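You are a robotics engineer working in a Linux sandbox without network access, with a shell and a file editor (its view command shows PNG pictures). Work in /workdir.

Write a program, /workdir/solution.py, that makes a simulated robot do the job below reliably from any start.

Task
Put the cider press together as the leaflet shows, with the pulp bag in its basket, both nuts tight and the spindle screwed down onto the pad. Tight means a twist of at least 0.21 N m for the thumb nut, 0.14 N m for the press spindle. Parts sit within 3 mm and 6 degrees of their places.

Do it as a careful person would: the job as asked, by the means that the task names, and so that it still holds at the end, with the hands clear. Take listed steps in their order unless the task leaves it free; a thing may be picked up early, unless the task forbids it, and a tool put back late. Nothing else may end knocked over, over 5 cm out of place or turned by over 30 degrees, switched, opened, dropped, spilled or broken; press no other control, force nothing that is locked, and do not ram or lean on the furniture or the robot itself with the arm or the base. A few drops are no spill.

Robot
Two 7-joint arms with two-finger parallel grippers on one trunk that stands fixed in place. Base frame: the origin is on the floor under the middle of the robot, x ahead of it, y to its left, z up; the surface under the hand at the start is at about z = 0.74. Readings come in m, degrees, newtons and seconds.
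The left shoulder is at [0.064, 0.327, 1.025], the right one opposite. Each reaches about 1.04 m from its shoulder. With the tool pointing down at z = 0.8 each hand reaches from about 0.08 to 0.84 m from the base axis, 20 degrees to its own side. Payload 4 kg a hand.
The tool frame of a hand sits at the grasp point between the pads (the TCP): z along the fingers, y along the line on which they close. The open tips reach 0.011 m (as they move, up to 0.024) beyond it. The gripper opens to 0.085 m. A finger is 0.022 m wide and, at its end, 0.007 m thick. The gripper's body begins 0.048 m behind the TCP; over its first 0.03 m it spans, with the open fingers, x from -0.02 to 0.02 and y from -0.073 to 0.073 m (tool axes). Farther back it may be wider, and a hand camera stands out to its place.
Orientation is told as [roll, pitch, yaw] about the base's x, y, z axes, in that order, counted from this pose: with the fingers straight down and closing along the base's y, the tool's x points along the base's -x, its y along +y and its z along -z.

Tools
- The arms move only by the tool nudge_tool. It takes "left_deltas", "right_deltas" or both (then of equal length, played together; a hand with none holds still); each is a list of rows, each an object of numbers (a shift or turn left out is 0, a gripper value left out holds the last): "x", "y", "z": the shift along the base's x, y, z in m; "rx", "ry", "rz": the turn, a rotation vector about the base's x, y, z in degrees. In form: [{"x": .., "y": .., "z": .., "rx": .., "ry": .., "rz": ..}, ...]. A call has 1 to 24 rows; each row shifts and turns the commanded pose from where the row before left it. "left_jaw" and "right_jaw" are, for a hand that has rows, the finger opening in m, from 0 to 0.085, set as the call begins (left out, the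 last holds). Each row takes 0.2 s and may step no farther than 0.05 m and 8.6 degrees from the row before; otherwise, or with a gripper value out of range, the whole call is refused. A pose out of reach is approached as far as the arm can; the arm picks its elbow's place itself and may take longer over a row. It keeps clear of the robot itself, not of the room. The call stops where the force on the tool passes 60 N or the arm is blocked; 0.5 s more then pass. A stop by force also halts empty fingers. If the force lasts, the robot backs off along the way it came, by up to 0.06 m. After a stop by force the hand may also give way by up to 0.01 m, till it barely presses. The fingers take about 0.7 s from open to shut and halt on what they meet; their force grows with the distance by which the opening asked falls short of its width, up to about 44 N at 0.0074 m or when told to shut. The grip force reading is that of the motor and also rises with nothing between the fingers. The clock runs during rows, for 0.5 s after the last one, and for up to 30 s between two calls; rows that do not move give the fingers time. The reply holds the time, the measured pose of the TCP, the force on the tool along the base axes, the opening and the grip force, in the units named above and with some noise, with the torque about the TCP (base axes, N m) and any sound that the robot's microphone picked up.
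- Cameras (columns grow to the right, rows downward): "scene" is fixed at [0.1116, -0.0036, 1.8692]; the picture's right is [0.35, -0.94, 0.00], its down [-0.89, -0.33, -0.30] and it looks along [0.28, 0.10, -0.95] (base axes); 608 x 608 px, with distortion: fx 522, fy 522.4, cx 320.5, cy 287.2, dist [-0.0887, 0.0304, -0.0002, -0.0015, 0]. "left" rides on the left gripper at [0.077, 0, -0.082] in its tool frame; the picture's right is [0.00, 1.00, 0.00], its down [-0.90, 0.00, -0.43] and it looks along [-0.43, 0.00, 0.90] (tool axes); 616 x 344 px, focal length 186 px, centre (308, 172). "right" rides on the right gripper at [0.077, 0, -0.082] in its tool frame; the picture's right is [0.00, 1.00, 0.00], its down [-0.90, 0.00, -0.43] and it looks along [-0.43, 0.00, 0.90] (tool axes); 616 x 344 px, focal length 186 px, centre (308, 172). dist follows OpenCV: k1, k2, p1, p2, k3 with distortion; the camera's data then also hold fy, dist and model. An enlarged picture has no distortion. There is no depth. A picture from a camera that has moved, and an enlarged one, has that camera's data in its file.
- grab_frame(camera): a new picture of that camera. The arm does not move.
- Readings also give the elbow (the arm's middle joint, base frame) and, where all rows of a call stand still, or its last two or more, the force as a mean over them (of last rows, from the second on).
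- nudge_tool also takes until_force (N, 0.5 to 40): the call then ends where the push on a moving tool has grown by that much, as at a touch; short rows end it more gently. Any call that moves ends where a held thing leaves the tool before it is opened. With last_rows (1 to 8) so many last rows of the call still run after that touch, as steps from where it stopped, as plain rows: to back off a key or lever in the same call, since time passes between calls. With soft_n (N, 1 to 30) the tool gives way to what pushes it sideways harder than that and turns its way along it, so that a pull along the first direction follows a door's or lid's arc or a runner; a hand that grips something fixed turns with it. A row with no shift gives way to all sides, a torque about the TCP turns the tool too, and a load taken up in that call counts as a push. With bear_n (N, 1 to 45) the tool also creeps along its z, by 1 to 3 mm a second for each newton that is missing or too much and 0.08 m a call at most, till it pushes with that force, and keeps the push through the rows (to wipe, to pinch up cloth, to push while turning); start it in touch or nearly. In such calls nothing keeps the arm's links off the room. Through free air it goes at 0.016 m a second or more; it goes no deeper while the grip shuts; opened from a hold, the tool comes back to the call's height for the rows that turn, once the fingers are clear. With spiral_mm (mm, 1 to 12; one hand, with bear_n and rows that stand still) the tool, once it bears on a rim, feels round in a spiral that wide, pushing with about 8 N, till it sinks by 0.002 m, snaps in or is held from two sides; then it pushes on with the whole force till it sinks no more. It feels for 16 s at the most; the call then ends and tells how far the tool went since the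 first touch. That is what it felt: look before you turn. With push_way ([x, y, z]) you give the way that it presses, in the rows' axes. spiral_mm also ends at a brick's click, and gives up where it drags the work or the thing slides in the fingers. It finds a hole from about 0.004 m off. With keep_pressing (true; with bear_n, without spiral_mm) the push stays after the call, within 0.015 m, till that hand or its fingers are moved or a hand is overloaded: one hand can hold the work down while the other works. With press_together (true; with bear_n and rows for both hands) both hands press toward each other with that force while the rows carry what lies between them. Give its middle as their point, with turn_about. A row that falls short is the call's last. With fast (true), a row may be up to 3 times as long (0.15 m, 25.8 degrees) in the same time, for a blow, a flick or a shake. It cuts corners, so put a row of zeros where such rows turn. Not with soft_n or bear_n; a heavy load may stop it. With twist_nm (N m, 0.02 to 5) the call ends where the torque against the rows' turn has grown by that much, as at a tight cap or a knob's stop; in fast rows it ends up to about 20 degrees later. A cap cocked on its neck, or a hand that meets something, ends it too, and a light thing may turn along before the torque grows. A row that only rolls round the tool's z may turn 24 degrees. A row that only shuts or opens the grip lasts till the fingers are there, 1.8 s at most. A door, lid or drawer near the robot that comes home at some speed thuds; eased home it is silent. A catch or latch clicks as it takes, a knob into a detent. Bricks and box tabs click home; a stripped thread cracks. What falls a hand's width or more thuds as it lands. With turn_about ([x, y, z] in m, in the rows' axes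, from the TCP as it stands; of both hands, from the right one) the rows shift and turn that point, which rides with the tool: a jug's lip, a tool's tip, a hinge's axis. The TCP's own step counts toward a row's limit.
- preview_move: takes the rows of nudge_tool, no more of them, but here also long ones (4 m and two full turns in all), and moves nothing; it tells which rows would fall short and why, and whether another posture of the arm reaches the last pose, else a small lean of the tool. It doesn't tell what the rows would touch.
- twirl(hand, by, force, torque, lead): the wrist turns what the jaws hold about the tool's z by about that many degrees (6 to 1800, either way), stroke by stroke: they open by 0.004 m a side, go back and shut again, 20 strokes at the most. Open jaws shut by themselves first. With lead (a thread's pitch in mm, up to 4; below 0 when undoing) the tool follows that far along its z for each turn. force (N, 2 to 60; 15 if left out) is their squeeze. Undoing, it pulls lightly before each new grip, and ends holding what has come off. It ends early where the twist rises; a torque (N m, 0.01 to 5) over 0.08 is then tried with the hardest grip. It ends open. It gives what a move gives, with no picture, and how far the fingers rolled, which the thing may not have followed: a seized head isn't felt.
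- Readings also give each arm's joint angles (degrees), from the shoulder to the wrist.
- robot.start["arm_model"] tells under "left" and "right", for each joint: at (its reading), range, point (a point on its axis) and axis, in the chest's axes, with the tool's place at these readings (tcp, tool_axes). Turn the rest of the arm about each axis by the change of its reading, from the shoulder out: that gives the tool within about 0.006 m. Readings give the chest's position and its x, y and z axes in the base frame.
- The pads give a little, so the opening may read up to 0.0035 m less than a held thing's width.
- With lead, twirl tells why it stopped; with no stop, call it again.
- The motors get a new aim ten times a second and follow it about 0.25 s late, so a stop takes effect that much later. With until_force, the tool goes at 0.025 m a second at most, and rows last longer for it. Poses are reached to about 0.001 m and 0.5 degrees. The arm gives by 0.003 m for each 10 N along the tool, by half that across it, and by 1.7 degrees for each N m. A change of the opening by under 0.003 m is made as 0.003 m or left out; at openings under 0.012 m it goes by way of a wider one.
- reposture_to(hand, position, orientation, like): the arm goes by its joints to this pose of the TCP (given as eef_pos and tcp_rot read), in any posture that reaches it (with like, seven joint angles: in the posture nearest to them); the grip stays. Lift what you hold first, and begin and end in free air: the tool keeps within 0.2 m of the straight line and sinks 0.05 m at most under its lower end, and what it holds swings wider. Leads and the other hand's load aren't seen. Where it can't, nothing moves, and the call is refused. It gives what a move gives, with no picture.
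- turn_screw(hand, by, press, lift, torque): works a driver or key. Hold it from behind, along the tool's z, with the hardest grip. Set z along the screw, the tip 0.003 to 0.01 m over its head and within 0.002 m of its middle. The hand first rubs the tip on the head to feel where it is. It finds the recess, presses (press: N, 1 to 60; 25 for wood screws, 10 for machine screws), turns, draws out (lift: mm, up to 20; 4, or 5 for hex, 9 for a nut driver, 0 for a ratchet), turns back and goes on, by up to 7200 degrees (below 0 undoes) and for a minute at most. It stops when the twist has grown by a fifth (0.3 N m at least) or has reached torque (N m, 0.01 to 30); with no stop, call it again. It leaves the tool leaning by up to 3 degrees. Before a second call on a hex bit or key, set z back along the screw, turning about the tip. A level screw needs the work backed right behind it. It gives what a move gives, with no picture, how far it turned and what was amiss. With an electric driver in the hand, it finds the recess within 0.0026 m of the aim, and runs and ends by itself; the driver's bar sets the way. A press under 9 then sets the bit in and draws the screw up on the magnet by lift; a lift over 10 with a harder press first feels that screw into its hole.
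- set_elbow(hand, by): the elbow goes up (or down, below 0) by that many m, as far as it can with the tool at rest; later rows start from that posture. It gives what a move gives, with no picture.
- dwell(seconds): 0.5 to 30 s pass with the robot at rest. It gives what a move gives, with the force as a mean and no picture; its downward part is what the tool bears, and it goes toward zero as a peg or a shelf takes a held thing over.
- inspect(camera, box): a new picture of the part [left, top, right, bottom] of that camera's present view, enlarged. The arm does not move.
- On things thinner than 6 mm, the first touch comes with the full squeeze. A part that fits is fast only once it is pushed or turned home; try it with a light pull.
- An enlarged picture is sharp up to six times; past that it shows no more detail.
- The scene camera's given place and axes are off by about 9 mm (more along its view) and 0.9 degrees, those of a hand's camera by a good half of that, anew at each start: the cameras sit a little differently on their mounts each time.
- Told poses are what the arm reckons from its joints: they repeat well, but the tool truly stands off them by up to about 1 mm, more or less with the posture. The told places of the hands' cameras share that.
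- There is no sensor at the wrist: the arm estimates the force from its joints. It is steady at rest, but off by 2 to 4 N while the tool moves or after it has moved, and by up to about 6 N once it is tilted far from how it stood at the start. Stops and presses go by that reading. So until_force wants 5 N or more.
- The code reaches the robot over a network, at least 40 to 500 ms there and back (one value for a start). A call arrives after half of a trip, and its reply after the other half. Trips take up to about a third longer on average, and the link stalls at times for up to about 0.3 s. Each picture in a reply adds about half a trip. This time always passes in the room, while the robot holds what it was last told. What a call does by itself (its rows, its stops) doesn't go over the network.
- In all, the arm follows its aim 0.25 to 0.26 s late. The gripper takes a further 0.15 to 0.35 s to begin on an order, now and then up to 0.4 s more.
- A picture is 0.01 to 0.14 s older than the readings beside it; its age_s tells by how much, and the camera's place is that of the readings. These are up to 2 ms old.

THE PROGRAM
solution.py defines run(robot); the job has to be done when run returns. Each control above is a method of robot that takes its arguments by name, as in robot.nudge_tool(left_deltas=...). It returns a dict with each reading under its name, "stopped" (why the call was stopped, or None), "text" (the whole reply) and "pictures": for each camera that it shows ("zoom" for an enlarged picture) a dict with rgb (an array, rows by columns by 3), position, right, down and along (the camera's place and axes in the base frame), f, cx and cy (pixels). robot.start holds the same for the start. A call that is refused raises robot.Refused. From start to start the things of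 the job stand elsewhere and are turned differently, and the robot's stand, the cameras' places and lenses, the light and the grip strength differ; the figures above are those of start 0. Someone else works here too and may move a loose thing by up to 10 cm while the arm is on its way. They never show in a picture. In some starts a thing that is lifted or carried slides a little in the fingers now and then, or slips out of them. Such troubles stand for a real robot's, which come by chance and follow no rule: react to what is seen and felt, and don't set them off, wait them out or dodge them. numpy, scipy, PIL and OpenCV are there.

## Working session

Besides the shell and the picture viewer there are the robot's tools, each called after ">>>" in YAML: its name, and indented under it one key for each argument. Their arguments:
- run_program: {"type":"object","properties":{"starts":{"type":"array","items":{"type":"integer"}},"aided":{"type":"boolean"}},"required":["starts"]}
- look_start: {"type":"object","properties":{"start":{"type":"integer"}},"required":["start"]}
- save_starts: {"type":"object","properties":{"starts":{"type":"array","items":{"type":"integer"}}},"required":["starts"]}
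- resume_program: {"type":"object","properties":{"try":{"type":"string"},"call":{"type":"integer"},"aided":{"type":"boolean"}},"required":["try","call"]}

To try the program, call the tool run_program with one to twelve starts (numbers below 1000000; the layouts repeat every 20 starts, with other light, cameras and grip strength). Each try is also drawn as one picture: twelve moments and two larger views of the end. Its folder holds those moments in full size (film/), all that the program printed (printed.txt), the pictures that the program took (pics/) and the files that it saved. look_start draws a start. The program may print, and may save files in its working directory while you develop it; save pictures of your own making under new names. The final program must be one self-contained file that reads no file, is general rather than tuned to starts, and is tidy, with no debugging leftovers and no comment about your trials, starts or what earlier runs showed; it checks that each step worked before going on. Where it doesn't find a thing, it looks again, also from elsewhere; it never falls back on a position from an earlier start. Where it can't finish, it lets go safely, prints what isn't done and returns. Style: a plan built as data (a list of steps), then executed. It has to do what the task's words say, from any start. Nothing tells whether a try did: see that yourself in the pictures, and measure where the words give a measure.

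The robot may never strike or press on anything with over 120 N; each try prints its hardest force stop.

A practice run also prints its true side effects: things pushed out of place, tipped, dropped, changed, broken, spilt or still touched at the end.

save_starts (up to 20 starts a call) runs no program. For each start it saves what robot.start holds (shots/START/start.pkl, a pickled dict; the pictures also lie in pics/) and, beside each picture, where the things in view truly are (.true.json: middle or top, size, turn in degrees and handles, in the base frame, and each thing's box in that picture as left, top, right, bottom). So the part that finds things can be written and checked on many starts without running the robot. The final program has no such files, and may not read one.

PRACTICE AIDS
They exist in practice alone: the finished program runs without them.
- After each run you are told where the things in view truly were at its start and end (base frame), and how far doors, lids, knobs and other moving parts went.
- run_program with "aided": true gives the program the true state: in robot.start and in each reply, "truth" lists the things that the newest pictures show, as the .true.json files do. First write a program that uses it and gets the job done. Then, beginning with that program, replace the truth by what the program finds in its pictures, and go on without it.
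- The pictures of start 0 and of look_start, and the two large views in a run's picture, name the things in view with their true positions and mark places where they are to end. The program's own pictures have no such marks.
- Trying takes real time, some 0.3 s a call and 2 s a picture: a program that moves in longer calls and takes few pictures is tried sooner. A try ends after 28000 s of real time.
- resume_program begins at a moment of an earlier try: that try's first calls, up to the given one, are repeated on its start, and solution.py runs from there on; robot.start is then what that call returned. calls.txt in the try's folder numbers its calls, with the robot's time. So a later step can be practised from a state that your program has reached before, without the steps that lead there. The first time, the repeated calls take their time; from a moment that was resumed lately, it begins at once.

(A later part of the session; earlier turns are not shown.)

```bash
cd /workdir && ls && wc -l src/* && cat src/g_plan.py
```

```text
L
S
body.py
build.py
calib_sift.py
dbg.py
dev.py
ed.py
explib.py
explib2.py
mont.py
pics
py
runs
shots
show.py
solution.py
src
src_026
src_029
src_032
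src_033
src_034
src_035
start0
tmp
   167 src/a_geom.py
   279 src/b_parts.py
   228 src/c_view.py
   376 src/d_find.py
   346 src/e_arm.py
   658 src/f_work.py
    43 src/g_plan.py
    12 src/z_main.py
  2109 total
# ---------------------------------------------------------------- the plan

@dataclasses.dataclass
class Step:
    """One line of the plan: a method of Job and what it is given."""
    text: str
    action: callable
    details: tuple = ()


def fitting(text, kind, on, seat, **options):
    """The step that sets a part down at its place."""
    return Step(text, Job.fit_part, (Place(kind, on, seat, **options),))


def screwing(name, kind, on, seat, **options):
    """The two steps that screw a part home."""
    details = (Place(kind, on, seat, lean=9, any_turn=True, **options),)
    return Step(f"start {name} on its thread", Job.fit_part, details), Step(f"tighten {name}", Job.tighten, details)


ROUND_ABOUT = ((0, 0), (0.0015, 0), (-0.0015, 0), (0, 0.0013), (0, -0.0013))
POCKETS = [frame(yaw=22.5 + 45 * k) @ frame([0.054, 0, 0.004], yaw=90) for k in range(8)]
ON_STUD = dict(lead=0.003, slack=0.005, search=True, mark=studs_shape([0], 0, 10),
               stands=((-0.02, 0.012, 0), (-0.014, -0.004, 0)),
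               thread=Thread(pitch=1.25, length=0.0075, depth=0.0105, torque=0.4))
PLAN = [
    Step("find the parts", Job.survey),
    fitting("set the pocket ring round the boss", RING, BASE, frame([0, 0, 0.036]), lead=0.006, search=True),
    *[fitting(f"stand stave {number} in its pocket", STAVE, RING, pocket, lead=0.02, slack=0.006, aims=ROUND_ABOUT)
      for number, pocket in enumerate(POCKETS, 1)],
    fitting("set the top hoop on the staves", HOOP, RING, frame([0, 0, 0.078]), lead=0.018, slack=0.009),
    fitting("put the pulp bag in the basket", BAG, BASE, frame([0, 0, 0.042]), lead=0.09, slack=0.005),
    fitting("lay the pressing plate on the bag", PLATE, BASE, frame([0, 0, 0.108]), lead=0.03),
    fitting("set the pressure pad on the plate", PAD, PLATE, frame([0, 0, 0.024]), lead=0.007, aims=ROUND_ABOUT),
    fitting("lay the cross beam over the studs", BEAM, BASE, frame([0, 0, 0.156]), lead=0.025, search=True,
            mark=studs_shape([-POST, POST], 2, 26), stands=((0.025, 0.045, 0), (0.015, -0.045, 0))),
    *screwing("the first thumb nut", NUT, BEAM, frame([POST / 1000, 0, 0.016]), **ON_STUD),
    *screwing("the second thumb nut", NUT, BEAM, frame([-POST / 1000, 0, 0.016]), **ON_STUD),
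    *screwing("the spindle", SPINDLE, BEAM, frame([0, 0, -0.0078]), lead=0.006, aims=ROUND_ABOUT,
              thread=Thread(pitch=4, length=0.0178, depth=0.0048, torque=0.2, bar=True)),
    Step("take the hands away", Job.clear_hands),
]
```

```bash
cd /workdir && cat src/f_work.py
```

```text
# ---------------------------------------------------------------- the work

@dataclasses.dataclass
class Thread:
    """How a part is screwed home."""
    pitch: float                        # mm
    length: float                       # how far above its seat the part begins to be screwed
    depth: float                        # how far the turning fingers reach down past the part's top
    torque: float                       # N m, at which the running down ends
    bar: bool = False                   # whether it has a bar to be tightened by
    stroke: float = 270                 # how far it is turned before it is first let go


@dataclasses.dataclass(eq=False)
class Place:
    """Where and how a thing is set down."""
    kind: Kind
    on: Kind                            # None for the table
    seat: np.ndarray                    # the thing's pose in the frame of what it goes on
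    lead: float = 0.0                   # how far above the point of letting go the two first meet
    slack: float = 0.0035               # how much too high it may be let go
    lean: float = 17                    # how far the hand may lean there
    any_turn: bool = False
    search: bool = False                # whether the way in may be felt for in a spiral
    aims: tuple = ((0, 0),) * 3         # how far beside the place seen each try aims (tool axes)
    mark: Shape = None                  # what shows the place best, in the frame of the seat
    stands: tuple = ((0.013, 0.011, -0.006), (0, 0, 0))     # from where the hand looks at it (tool axes)
    thread: Thread = None

    def viewpoints(self, tool):
        """The poses from which the hand looks at the place before it goes down to a tool pose."""
        return [raised(tool, self.lead + 0.015) @ frame(offset) for offset in self.stands]

    def entries(self, seat):
        """The poses in which a thing may be let go, for a seat in the base frame."""
        turns = [frame(yaw=yaw) for yaw in range(0, 360, 15)] if self.any_turn else self.kind.turns()
        return [raised(seat, self.thread.length if self.thread else 0.0) @ spin for spin in turns]


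@dataclasses.dataclass
class Grasp:
    """An arm, its grip and tool pose for taking a thing, and the place to which that lets it go."""
    arm: Arm
    grip: Grip
    tool: np.ndarray
    place: Place


INVENTORY = [(BASE, 1), (LEAFLET, 1), (RACK, 1), (BEAM, 1), (RING, 1), (HOOP, 1), (PLATE, 1), (BAG, 1), (APPLE, 5),
             (NUT, 2), (PAD, 1), (SPINDLE, 1)]
STROKE = np.linspace(0, 0.06, 7)        # stations along which a thing is dragged free
YAWS = (0, 30, -30, 60, -60, 90, -90, 120, -120, 150, -150, 180)
RACK_HOLE = Place(SPINDLE, RACK, frame([0, 0.072, 0.006]), lead=0.021, slack=0.006, lean=60, any_turn=True, search=True,
                  mark=Shape([], box((-9, 9), (-9, 9), (19, 20)), rectangle((-6.6, 6.6), (-6.6, 6.6), 21)),
                  stands=((0, 0.035, 0), (0, -0.03, 0)))


def on_table(kind, pose, any_turn=False):
    """A place where a thing is set down for the time being."""
    return Place(kind, None, pose, slack=0.012, lean=60, any_turn=any_turn)


def bite(tool, depth):
    """Where the middle of the tips goes from a point (tool axes), for their lowest corner to be so far below it."""
    sine, cosine = abs(tool[2, 0]), -tool[2, 2]
    along = (depth - 0.011 * sine) / cosine
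    if along > 0.002 or sine < 0.5:
        return along * UP
    return np.array([math.copysign(0.011 - (depth - 0.002 * cosine) / sine, tool[2, 0]), 0, 0.002])


def gripping(grip, pose, floor, side, pitch):
    """The tool pose for a grip on a thing, with the tips above the floor; side is 1, or -1 for the hand turned round."""
    point = apply(pose, np.array(grip.point) / 1000)
    x, y, z = side * unit(np.cross(UP, pose[:3, 2]) if grip.turned and not level(pose) else pose[:3, :3] @ grip.across)
    depth = min(grip.depth / 1000, point[2] - floor - 0.0015 - abs(z) * (grip.opening / 2000 + 0.0075))
    tool = tool_pose([0, 0, 0], 0, pitch)
    tool = tool @ frame(bite(tool, depth) + [grip.aside / 1000, 0, -reach_of_tips(grip.width / 1000)])
    return frame(point, turn([math.degrees(math.asin(z)), 0, 0]), math.degrees(math.atan2(-x, y))) @ tool


def unlikeness(a, b):
    """The difference of two poses, a degree counting as much as a millimetre."""
    return np.linalg.norm(rotvec(a[:3, :3] @ b[:3, :3].T)) + 1000 * apart(a, b)


def most_like(poses, pose):
    """That of the poses which is turned most nearly like a given one."""
    return min(poses, key=lambda other: np.linalg.norm(other[:3, :3] - pose[:3, :3]))


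class Job:
    """The two arms at work on the press."""

    def __init__(self, robot):
        self.robot, self.scene = robot, Scene()
        self.arms = [Arm(robot, side, self.scene) for side in ("left", "right")]
        self.scans = itertools.cycle([(0.48, 90), (0.38, 120), (0.54, 60)])
        self.views, self.outline, self.failed_grasps = [], None, []

    def support(self, place):
        """The thing that a place is on, or None for the table."""
        return self.scene.of(place.on)[0] if place.on else None

    def seat(self, place):
        """The pose of a place in the base frame."""
        return self.support(place).pose @ place.seat if place.on else place.seat

    def nearest_arms(self, thing):
        """The arms that may go to a thing, the nearer one first."""
        arms = [arm for arm in self.arms if arm.sign * thing.pose[1, 3] > -0.25]
        return sorted(arms, key=lambda arm: -arm.sign * thing.pose[1, 3])

    def make_room(self, arm):
        """Send the other arm aside."""
        for other in self.arms:
            if other is not arm and apart(other.aim, other.home) > 0.01:
                other.go_home()

    # ------------------------------------------------------------ looking

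    def scan(self, arm, x, yaw):
        """Pictures of this arm's half of the table."""
        self.make_room(arm)
        views = []
        for y, pitch in ((0.49, -3), (0.27, -12), (0.04, -12)):
            pose = tool_pose([0, 0, 0], arm.sign * yaw, pitch)
            pose = shifted(pose, [x, arm.sign * y, 1.14] - apply(pose @ MOUNT, [0, 0, 0]))
            if arm.route(pose, 0.085):
                arm.travel(pose, 0.085)
                views.append(arm.picture((90, 0, 526, 244)))
        return views

    def calibrate(self, arm, views):
        """Find how the camera sits on the hand, from the finger pads and from views round the base."""
        arm.mount[:], pads = np.eye(4), []
        for opening, window in ((0.085, (160, 160, 456, 325)), (0.06, (180, 165, 436, 308))):
            arm.jaws(opening)
            pads.append(arm.picture(window))
        mount_by_pads(pads)
        base = self.scene.search(BASE, views)
        if base is None:
            raise Setback("the press base is not to be seen")
        middle, round_views = apply(base, [0, 0, 0.05]), []
        for yaw in (30, 130, 215, 300):
            if arm.face(middle, 0.33, arm.bearing(base) + arm.sign * yaw):
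                round_views.append(arm.picture(arm.window_on(apply(base, BASE.shape.corners() * [0.9, 0.9, 0.6]))))
        if len(round_views) < 2:
            raise Setback(f"the {arm.side} camera cannot get round the press base")
        base = mount_by_turns(round_views, [refine(BASE, base, [view], (), 12)[0] for view in round_views])
        if fit(BASE.shape, base, round_views + views[-1:], (3, 3, 1, 0, 0, 1), pad_views=pads,
               widths=(4, 3, 3, 2, 2, 1.5, 1.2, 1.2, 1.2))[1] < 0.45:
            raise Setback(f"the {arm.side} camera's views do not agree")
        arm.calibrated = True

    def survey(self):
        """Calibrate the cameras and find all that is on the table; each time from another viewpoint."""
        scene, viewpoint = self.scene, next(self.scans)
        scene.things.clear()
        self.clear_hands()
        for arm in self.arms:
            views = self.scan(arm, *viewpoint)
            if not arm.calibrated:
                self.calibrate(arm, views)
            self.views += views
        for kind, count in INVENTORY:
            while len(scene.of(kind)) < count and scene.add(kind, self.views):
                pass
            if len(scene.of(kind)) < count and kind is not APPLE:
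                raise Setback(f"no {kind.name} is to be seen")
        self.outline = cv2.convexHull(np.float32([t.pose[:2, 3] for t in scene.things if t.kind is not APPLE]))
        scene.surveyed = True

    def look_round(self, arm, thing, distance, radius):
        """Pictures of a thing and what is round it, from two sides, or three if it may have fallen."""
        self.make_room(arm)
        middle, views = middle_of(thing.kind, thing.pose), []
        middle[2] = middle[2] if thing.on else min(middle[2], TABLE + 0.05)
        square = middle + np.array([(-1, -1, 0), (-1, 1, 0), (1, -1, 0), (1, 1, 0)]) * radius
        for yaw, pitch in ((120, 0), (230, 0), (310, 12), (50, 12), (180, 12)):
            heading = arm.bearing(thing.pose) + arm.sign * yaw
            if len(views) < 2 + thing.disturbed and arm.face(middle, distance, heading, pitch):
                views.append(arm.picture(arm.window_on(square)))
        return views

    def locate(self, thing, views):
        """Find a thing in these views, near where it was."""
        scene = self.scene
        root, *others = scene.supports(thing)
        pose = scene.search(root.kind, views, Grid.about(root.pose, 0.27), [root, *scene.carried_by(root)],
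                            root.pose, root.disturbed)
        if pose is None:
            raise Missing(root)
        scene.move(root, pose)
        for other in others:
            self.relocate(other, views, 3)

    def relocate(self, thing, views, span):
        """Correct the pose of a thing that cannot be far off."""
        yaws = range(0, 180, 10) if thing.place and thing.kind is SPINDLE else (0,)
        pose, share = max((refine(thing.kind, thing.pose @ frame(yaw=yaw), views, self.scene.solids(thing), span)
                           for yaw in yaws), key=lambda found: found[1])
        if share < thing.kind.sure - 0.1 * (thing.kind is BAG):     # the basket hides most of the bag
            raise Missing(thing)
        self.scene.move(thing, pose)

    def check_hold(self, arm, view):
        """See how the thing sits in the fingers: it may have slid down, tilted or rolled."""
        kind, pose, best = arm.held.kind, view.tool @ arm.hold, 0.0
        axes = frame(apply(view.tool, UP * (reach_of_tips(arm.opening) - arm.grip.depth / 2000)), yaw=yaw_of(view.tool))
        shifts, tilts, rolls = (starts if kind.play[k] > 1 else (0,) for k, starts in
                                ((0, (0, -2, 2)), (4, (0, -4, 4, -8, 8)), (5, range(-24, 25, 8))))
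        for slide, shift, tilt, roll in itertools.product((0, 3, 6, 9, 12, -3), shifts, tilts, rolls):
            start = nudged(pose, axes, np.array([shift, 0, -slide, 0, tilt, 0])) @ frame(yaw=roll)
            found, share = fit(kind.shape, start, [view], kind.play, axes)
            change = inverse(axes) @ found @ inverse(pose) @ axes
            cost = np.abs(np.r_[1000 * change[:3, 3], rotvec(change[:3, :3])]) @ [0.015, 0, 0.004, 0.015, 0.025, 0.003]
            if share * (1 - cost) > best:
                arm.hold, best = inverse(view.tool) @ found, share * (1 - cost)

    # ------------------------------------------------------------ choosing

    def landings(self, arm, thing, place, hold, opening):
        """Tool poses that bring a thing to its place, best first."""
        room = self.scene.room(thing)
        tools = [entry @ inverse(hold) for entry in place.entries(self.seat(place))]
        tools = [t for t in tools if t[2, 2] < 0 and lean_of(t) <= place.lean]
        tools = [t for t in tools if abs(t[2, 1]) < min(abs(other[2, 1]) for other in tools) + 0.1]
        wrist = -arm.sign * place.thread.stroke / 2 if place.thread else 20
        dots = np.concatenate([*hand_dots(opening), apply(hold, thing.kind.dots)])
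        for tool in sorted(tools, key=lambda t: abs(arm.wrist_at(t) - wrist)):
            turns = swung(tool, tool @ hold, np.linspace(0, -place.thread.stroke, 7)) if place.thread else [tool]
            path = [room.above(viewpoint, dots) for viewpoint in place.viewpoints(tool)]
            path += [*turns, drawn_back(turns[-1]), raised(drawn_back(turns[-1]), 0.05)]
            if min(room.gap(room.near, pose, hand_dots(opening)[1]) for pose in path) > 0.004 and arm.reaches(path):
                yield tool

    def landing(self, arm, place):
        """The best tool pose that brings what the arm holds to a place, or None."""
        tools = itertools.islice(self.landings(arm, arm.held, place, arm.hold, arm.grip.opening / 1000), 4)
        return min(tools, key=lambda tool: not arm.route(arm.above(raised(tool, place.lead + 0.015))), default=None)

    def approaches(self, arm, thing, near=None):
        """Grips and tool poses that have room at a thing, best first, each with a key that its turned likes share."""
        kind, room, options = thing.kind, self.scene.room(thing, thing.on), []
        turns, grips = kind.turns() if level(thing.pose) else [np.eye(4)], kind.rest_at(thing.pose).grips
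        if thing.cramped:
            spares = grips if level(thing.pose) else [grip for rest in kind.rests for grip in rest.grips]
            grips = grips + [like for grip in spares for like in grip.likes()]
        floor = floor_under(kind, thing.pose)
        for (rank, grip), spin, side in itertools.product(enumerate(grips), turns, (1, -1)):
            height = apply(thing.pose @ spin, np.array(grip.point) / 1000)[2]
            for order, pitch in enumerate(grip.pitches):
                tool = gripping(grip, thing.pose @ spin, floor, side, pitch)
                failures = sum(unlikeness(tool, other) < 20 for other in self.failed_grasps)
                cost = 60 * ((order + 1) // 2) + 10 * rank + abs(arm.wrist_at(tool) - 20) + 150 * failures
                cost += 300 * abs(tool[2, 1]) - 15000 * height * upright(thing.pose)
                if (near is not None or failures < 2) and abs(tool[2, 1]) < 0.72:
                    options.append((cost if near is None else unlikeness(tool, near), grip, tool, (rank, side, pitch)))
        options.sort(key=lambda option: option[0])
        return ((grip, tool, key) for _, grip, tool, key in options if room.admits(tool, grip.opening / 1000))

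    def grasp_for(self, arm, thing, place, near=None):
        """The best way for this arm to take a thing and bring it to a place, or None; if given, near a tool pose."""
        lands = {}
        for grip, tool, key in self.approaches(arm, thing, near):
            if key not in lands:
                hold = inverse(tool) @ thing.pose
                lands[key] = any(True for _ in self.landings(arm, thing, place, hold, grip.opening / 1000))
            if lands[key] and arm.reaches([raised(tool, 0.06), tool]):
                return Grasp(arm, grip, tool, place)
< truncated lines 272-356 >
...), 0.0) for pose in stroke):
                yield from ((arm, stroke) for arm in self.nearest_arms(thing)
                            if arm.reaches([arm.above(stroke[0], 0.0), *stroke]))

    # ------------------------------------------------------------ handling

    def take(self, thing, place):
        """Pick a thing up; gives the grasp, which tells where it goes."""
        grasp = self.choose(thing, place)
        for _ in range(4):
            arm, opening, before = grasp.arm, grasp.grip.opening / 1000, thing.pose
            self.failed_grasps.append(grasp.tool)
            self.make_room(arm)
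            if thing.on or upright(thing.pose) and not thing.disturbed:
                arm.travel(arm.above(raised(grasp.tool, grasp.grip.depth / 1000 + 0.04), opening), opening)
                self.locate(thing, [arm.picture()])
            else:
                self.locate(thing, self.look_round(arm, thing, 0.22, 0.03 + thing.kind.shape.high.max() * 0.6))
            if apart(before, thing.pose) < 0.012:
                grasp = self.grasp_for(arm, thing, grasp.place, grasp.tool)
                if grasp:
                    self.close_on(thing, grasp)
                    return grasp
            grasp = self.choose(thing, place)
        raise Setback(f"the {thing.kind.name} does not keep still")

    def close_on(self, thing, grasp):
        """Go down to a thing, grip it and lift it."""
        arm, grip, tool = grasp.arm, grasp.grip, grasp.tool
        mouth = shifted(tool, unit(UP - tool[2, 1] * tool[:3, 1]) * (grip.depth / 1000 + 0.008))
        if apart(arm.aim, mouth) > 0.015 or np.linalg.norm(arm.error(mouth)[1]) > 6:
            arm.travel(arm.above(mouth, grip.opening / 1000), grip.opening / 1000)
        arm.glide(at_height(mouth, arm.aim[2, 3]), grip.opening / 1000)
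        touched = arm.feel(mouth, step=0.005) or arm.feel(tool)
        if touched and arm.pose[2, 3] - tool[2, 3] > 0.0025:
            arm.rise(0.02)
            raise Setback(f"the fingers met something on their way to the {thing.kind.name}")
        arm.settle(raised(tool, 0.001 * touched))
        arm.jaws(0.0)
        if abs(arm.opening + 0.001 - grip.width / 1000) > 0.004:
            arm.jaws(grip.opening / 1000)
            arm.rise(0.02)
            raise Missing(thing)
        hold = inverse(arm.pose) @ thing.pose
        hold[1, 3] -= apply(inverse(arm.pose) @ tool, [0, 0, 0])[1]
        arm.held, arm.hold, arm.grip, arm.held_width = thing, hold, grip, arm.opening
        thing.beds, thing.drags = ((thing.on, thing.pose),), ()
        thing.held, thing.disturbed, thing.cramped, thing.on, thing.arm = True, True, False, None, arm
        self.failed_grasps.clear()
        arm.rise(0.03)

    def line_up(self, arm, place, tool):
        """Hold the thing over its place and look at both; gives the corrected pose for the tool."""
        thing, supports = arm.held, self.scene.supports(self.support(place))
        sights = [(t.kind.shape, t.pose) for t in supports] + [(place.mark, self.seat(place))] * bool(place.mark)
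        pictures = []
        for viewpoint in place.viewpoints(tool):
            arm.travel(arm.above(viewpoint))
            pictures.append([arm.look_at(*sight) for sight in [(thing.kind.shape, thing.pose), *sights]])
        (first, second), *views = zip(*pictures)
        self.check_hold(arm, second.shared_with(first))
        for support, its_views in zip(supports, views):
            self.relocate(support, its_views, 5)
        seat = self.seat(place)
        if place.mark:
            seen = sweep(place.mark, seat, views[-1], (3, 3, 0, 0, 0, 0))
            seen, share = fit(place.mark, seen, views[-1], (2, 2, 0, 0, 0, 0 if place.any_turn else 1))
            seat = seen if share > 0.4 else seat
        return most_like([entry @ inverse(arm.hold) for entry in place.entries(seat)], tool)

    def lower(self, arm, place, tool, search):
        """Bring the held thing down to where it is let go; True if it got there."""
        arm.glide(at_height(tool, arm.aim[2, 3]))
        mouth = raised(tool, place.lead + 0.005)
        if not arm.feel(mouth, step=0.005):
            arm.settle(mouth)
            arm.feel(raised(arm.aim, -place.lead - 0.011), force=10, step=0.0025)
        if search and 0.001 < arm.pose[2, 3] - tool[2, 3] < place.lead + 0.003:
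            arm.play([arm.aim] * 2, bear_n=10, spiral_mm=3, push_way=[0, 0, -1])
            arm.aim = arm.pose
        return -0.008 < arm.pose[2, 3] - tool[2, 3] < place.slack

    def catch_thread(self, arm, place):
        """Turn the held thing under a light push; True if it then holds against a pull."""
        thing = arm.held
        top = thing.kind.shape.high * UP
        axis, tops = frame(apply(thing.pose, top)), [apply(thing.pose, top)]
        for _ in range(3):
            arm.play(swung(arm.aim, axis, np.linspace(0, -place.thread.stroke / 3, 13)[1:]), bear_n=5)
            arm.aim = at_height(arm.aim, arm.pose[2, 3])
            tops.append(apply(thing.pose, top))
        caught = frame(np.r_[np.mean(tops, 0)[:2], thing.pose[2, 3]], yaw=yaw_of(thing.pose))
        arm.glide(raised(arm.aim, 0.002))
        if not arm.feel(raised(arm.aim, place.lead + 0.006), force=7, step=0.001):
            return False
        thing.pose = caught
        return True

    def let_go(self, arm, on=None):
        """Open the fingers and take the hand off a thing."""
        thing, arm.held = arm.held, None
        thing.held, thing.on = False, on
        if not level(thing.pose):
            thing.pose = lying(thing.kind, thing.pose)
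        arm.jaws(arm.grip.opening / 1000)
        if apart(arm.aim, drawn_back(arm.aim)):
            arm.glide(drawn_back(arm.aim), step=0.01)
        arm.rise(arm.grip.depth / 1000 + 0.035)

    def put(self, arm, place):
        """Set the held thing down at a place."""
        thing, tool = arm.held, self.landing(arm, place)
        if tool is None:
            raise Setback(f"the {thing.kind.name} cannot be brought to its place like this")
        thing.beds += ((self.support(place), tool @ arm.hold),) * bool(place.on)
        for attempt, (x, y) in enumerate(place.aims):
            tool = self.line_up(arm, place, tool)
            if self.lower(arm, place, tool @ frame([x, y, 0]), place.search and attempt > 0):
                if not place.thread or self.catch_thread(arm, place):
                    return self.let_go(arm, self.support(place))
            arm.rise(0.01)
        raise Setback(f"the {thing.kind.name} does not go into its place")

    def fetch(self, thing, place):
        """Get a thing into a hand in such a way that it can go to its place; gives that arm."""
        for arm in self.arms:
            if arm.held is thing:
                return arm
        for _ in range(5):
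            grasp = self.take(thing, place)
            if grasp.place is place:
                return grasp.arm
            self.put(grasp.arm, grasp.place)
            grasp.arm.go_home()
        raise Setback(f"the {thing.kind.name} cannot be taken the right way")

    def sits(self, thing, place, views):
        """Whether these views show a thing where it belongs."""
        blockers = self.scene.solids(thing)
        seat = most_like(place.entries(self.seat(place)), thing.pose)
        thing.pose, share = refine(thing.kind, seat, views, blockers, 4)
        askew, its_share = tipped(thing.kind, thing.pose, views, blockers)
        if share < 0.35 and its_share < 0.28:
            raise Missing(thing)
        if its_share > share and (lean_of(askew) > 3 or askew[2, 3] - seat[2, 3] > 0.003):
            thing.pose = askew
            return False
        return apart(thing.pose, seat) < 0.003

    def touch_top(self, arm, thing, yaw):
        """Feel with shut fingers how high a thing stands."""
        tool = tool_pose(apply(thing.pose, thing.kind.shape.high * UP) + UP * reach_of_tips(0), yaw)
        arm.travel(arm.above(raised(tool, 0.012), 0.0), 0.0)
        if not arm.feel(raised(tool, -0.012), force=6, step=0.002):
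            raise Missing(thing)
        thing.pose = raised(thing.pose, arm.pose[2, 3] - tool[2, 3])
        arm.glide(raised(arm.aim, 0.008))

    # ------------------------------------------------------------ the steps

    def fit_part(self, place):
        """Bring a part to its place, or onto the start of its thread, unless it has fallen into place."""
        loose = [t for t in self.scene.of(place.kind) if t.place is None]
        thing = min(loose, key=lambda t: (t.arm is None, apart(t.pose, self.seat(place))))
        there = thing.on is self.support(place)
        if not (there and (place.thread or self.sits(thing, place, self.look_round(thing.arm, thing, 0.22, 0.08)))):
            arm = self.fetch(thing, place)
            self.put(arm, place)
            if not (place.thread or self.sits(thing, place, [arm.look_at(thing.kind.shape, thing.pose)])):
                raise Setback(f"the {thing.kind.name} does not sit right")
        thing.place = place

    def tighten(self, place):
        """Run a part down its thread, till it is felt to be down and has twice resisted the twist."""
        if not any(t.place is place for t in self.scene.things):
            self.fit_part(place)
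        thing, thread = next(t for t in self.scene.things if t.place is place), place.thread
        arm, grip, resisted = thing.arm, thing.kind.grip, False
        yaw = arm.bearing(thing.pose) + 260
        self.make_room(arm)
        for _ in range(12):
            self.touch_top(arm, thing, yaw)
            height = thing.pose[2, 3] - self.seat(place)[2, 3]
            top = apply(thing.pose, thing.kind.shape.high * UP)
            tool = tool_pose(top + UP * (reach_of_tips(grip.width / 1000) - thread.depth), yaw)
            arm.jaws(grip.opening / 1000)
            if height < -0.0025 or arm.feel(tool):
                raise Missing(thing)
            arm.settle(tool)
            down, again = height < 0.002, resisted
            if down and thread.bar:
                resisted = arm.crank()
            elif down and again:
                resisted = arm.wrench()
            else:
                resisted = arm.twirl(thread)
                thing.pose = raised(thing.pose, arm.pose[2, 3] - tool[2, 3])
            arm.jaws(max(arm.opening, grip.opening / 1000))
            arm.glide(at_height(arm.aim, tool[2, 3] + thread.depth + 0.012))
            if down and again and resisted:
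                return arm.rise(0.02)
        raise Setback(f"the {thing.kind.name} does not get tight")

    def clear_hands(self):
        """Send both arms aside."""
        for arm in self.arms:
            arm.go_home()

    # ------------------------------------------------------------ setbacks

    def seek(self, thing):
        """Look for a thing that is not where it was: on what it stood on, round about, then all over the table."""
        scene = self.scene
        root, *others = scene.supports(thing)
        arms = [arm for arm in self.arms if arm.held] or self.nearest_arms(root)
        but, fallen = [root, *scene.carried_by(root)], root.disturbed
        views = self.look_round(arms[0], root, 0.36, 0.22)
        pose = scene.search(root.kind, views, Grid.about(root.pose, 0.3), but, root.pose if others else None, fallen)
        if pose is None:
            viewpoint = next(self.scans)
            views = [view for arm in arms[::-1] for view in self.scan(arm, *viewpoint)]
            pose = scene.search(root.kind, views, but=but, fallen=fallen)
        if pose is None:
            root.disturbed = bool(root.kind.grip)
            raise Missing(root)
        scene.move(root, pose)
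        for other in others:
            try:
                self.relocate(other, self.look_round(arms[0], other, 0.22, 0.08), 8)
            except Missing:
                if other.place and not other.place.thread:
                    raise
                other.on, other.place, other.disturbed = None, None, True
                return self.seek(other)

    def drag(self, thing):
        """Draw a thing into the open under the shut fingers, if there is a way to."""
        for arm, stroke in itertools.islice(self.drags(thing), 1):
            thing.drags += (unit((stroke[-1] - stroke[0])[:3, 3]),)
            self.make_room(arm)
            arm.travel(arm.above(raised(stroke[0], 0.03), 0.0), 0.0)
            thing.disturbed = True
            arm.feel(raised(stroke[0], -0.004), force=6, step=0.003)
            end = at_height(stroke[-1], arm.aim[2, 3])
            arm.play(between(arm.aim, end, step=0.004), bear_n=5, push_way=[0, 0, -1])
            arm.aim = arm.pose
            arm.rise(0.04)

    def park(self, arm):
        """Set down what the arm holds, so that it can be taken anew."""
        thing = arm.held
        spots = [on_table(thing.kind, pose) for rest in thing.kind.upsets for pose in self.spots(thing, rest, arm)]
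        for place in spots + self.stand_ups(thing, arm):
            if self.landing(arm, place) is not None:
                return self.put(arm, place)

    def recover(self, setback):
        """Get back to a state from which a step can be tried again."""
        if isinstance(setback, Dropped):
            thing = setback.thing
            beds = [bed for bed in thing.beds if apart(bed[1], thing.pose) < 0.025]
            thing.on, thing.pose = beds[0] if beds else (None, thing.pose)
            thing.arm.jaws(thing.arm.grip.opening / 1000)
        for arm in self.arms:
            arm.aim = arm.pose
            arm.rise()
        if isinstance(setback, Awkward):
            if setback.thing.cramped and not setback.thing.on:
                self.drag(setback.thing)
            setback.thing.cramped = True
        if isinstance(setback, Missing):
            return self.seek(setback.thing)
        for arm in self.arms:
            if arm.held:
                self.park(arm)

    def perform(self, step):
        """Do a step, trying again after setbacks."""
        setback, patience = None, 5.0
        while patience > 0:
            try:
                if setback:
                    self.recover(setback)
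                return step.action(self, *step.details)
            except (Setback, self.robot.Refused) as new:
                setback = new
                patience -= getattr(setback, "cost", Setback.cost)
                print(f"{step.text}: {setback}")
        raise setback

    def give_up(self):
        """Put down what the hands hold and take them away."""
        for arm in self.arms:
            with contextlib.suppress(Setback, self.robot.Refused):
                if arm.held:
                    self.recover(None)
            with contextlib.suppress(Setback, self.robot.Refused):
                if arm.held:
                    arm.feel(at_height(arm.aim, TABLE))
                    self.let_go(arm)
            with contextlib.suppress(Setback, self.robot.Refused):
                arm.go_home()
```

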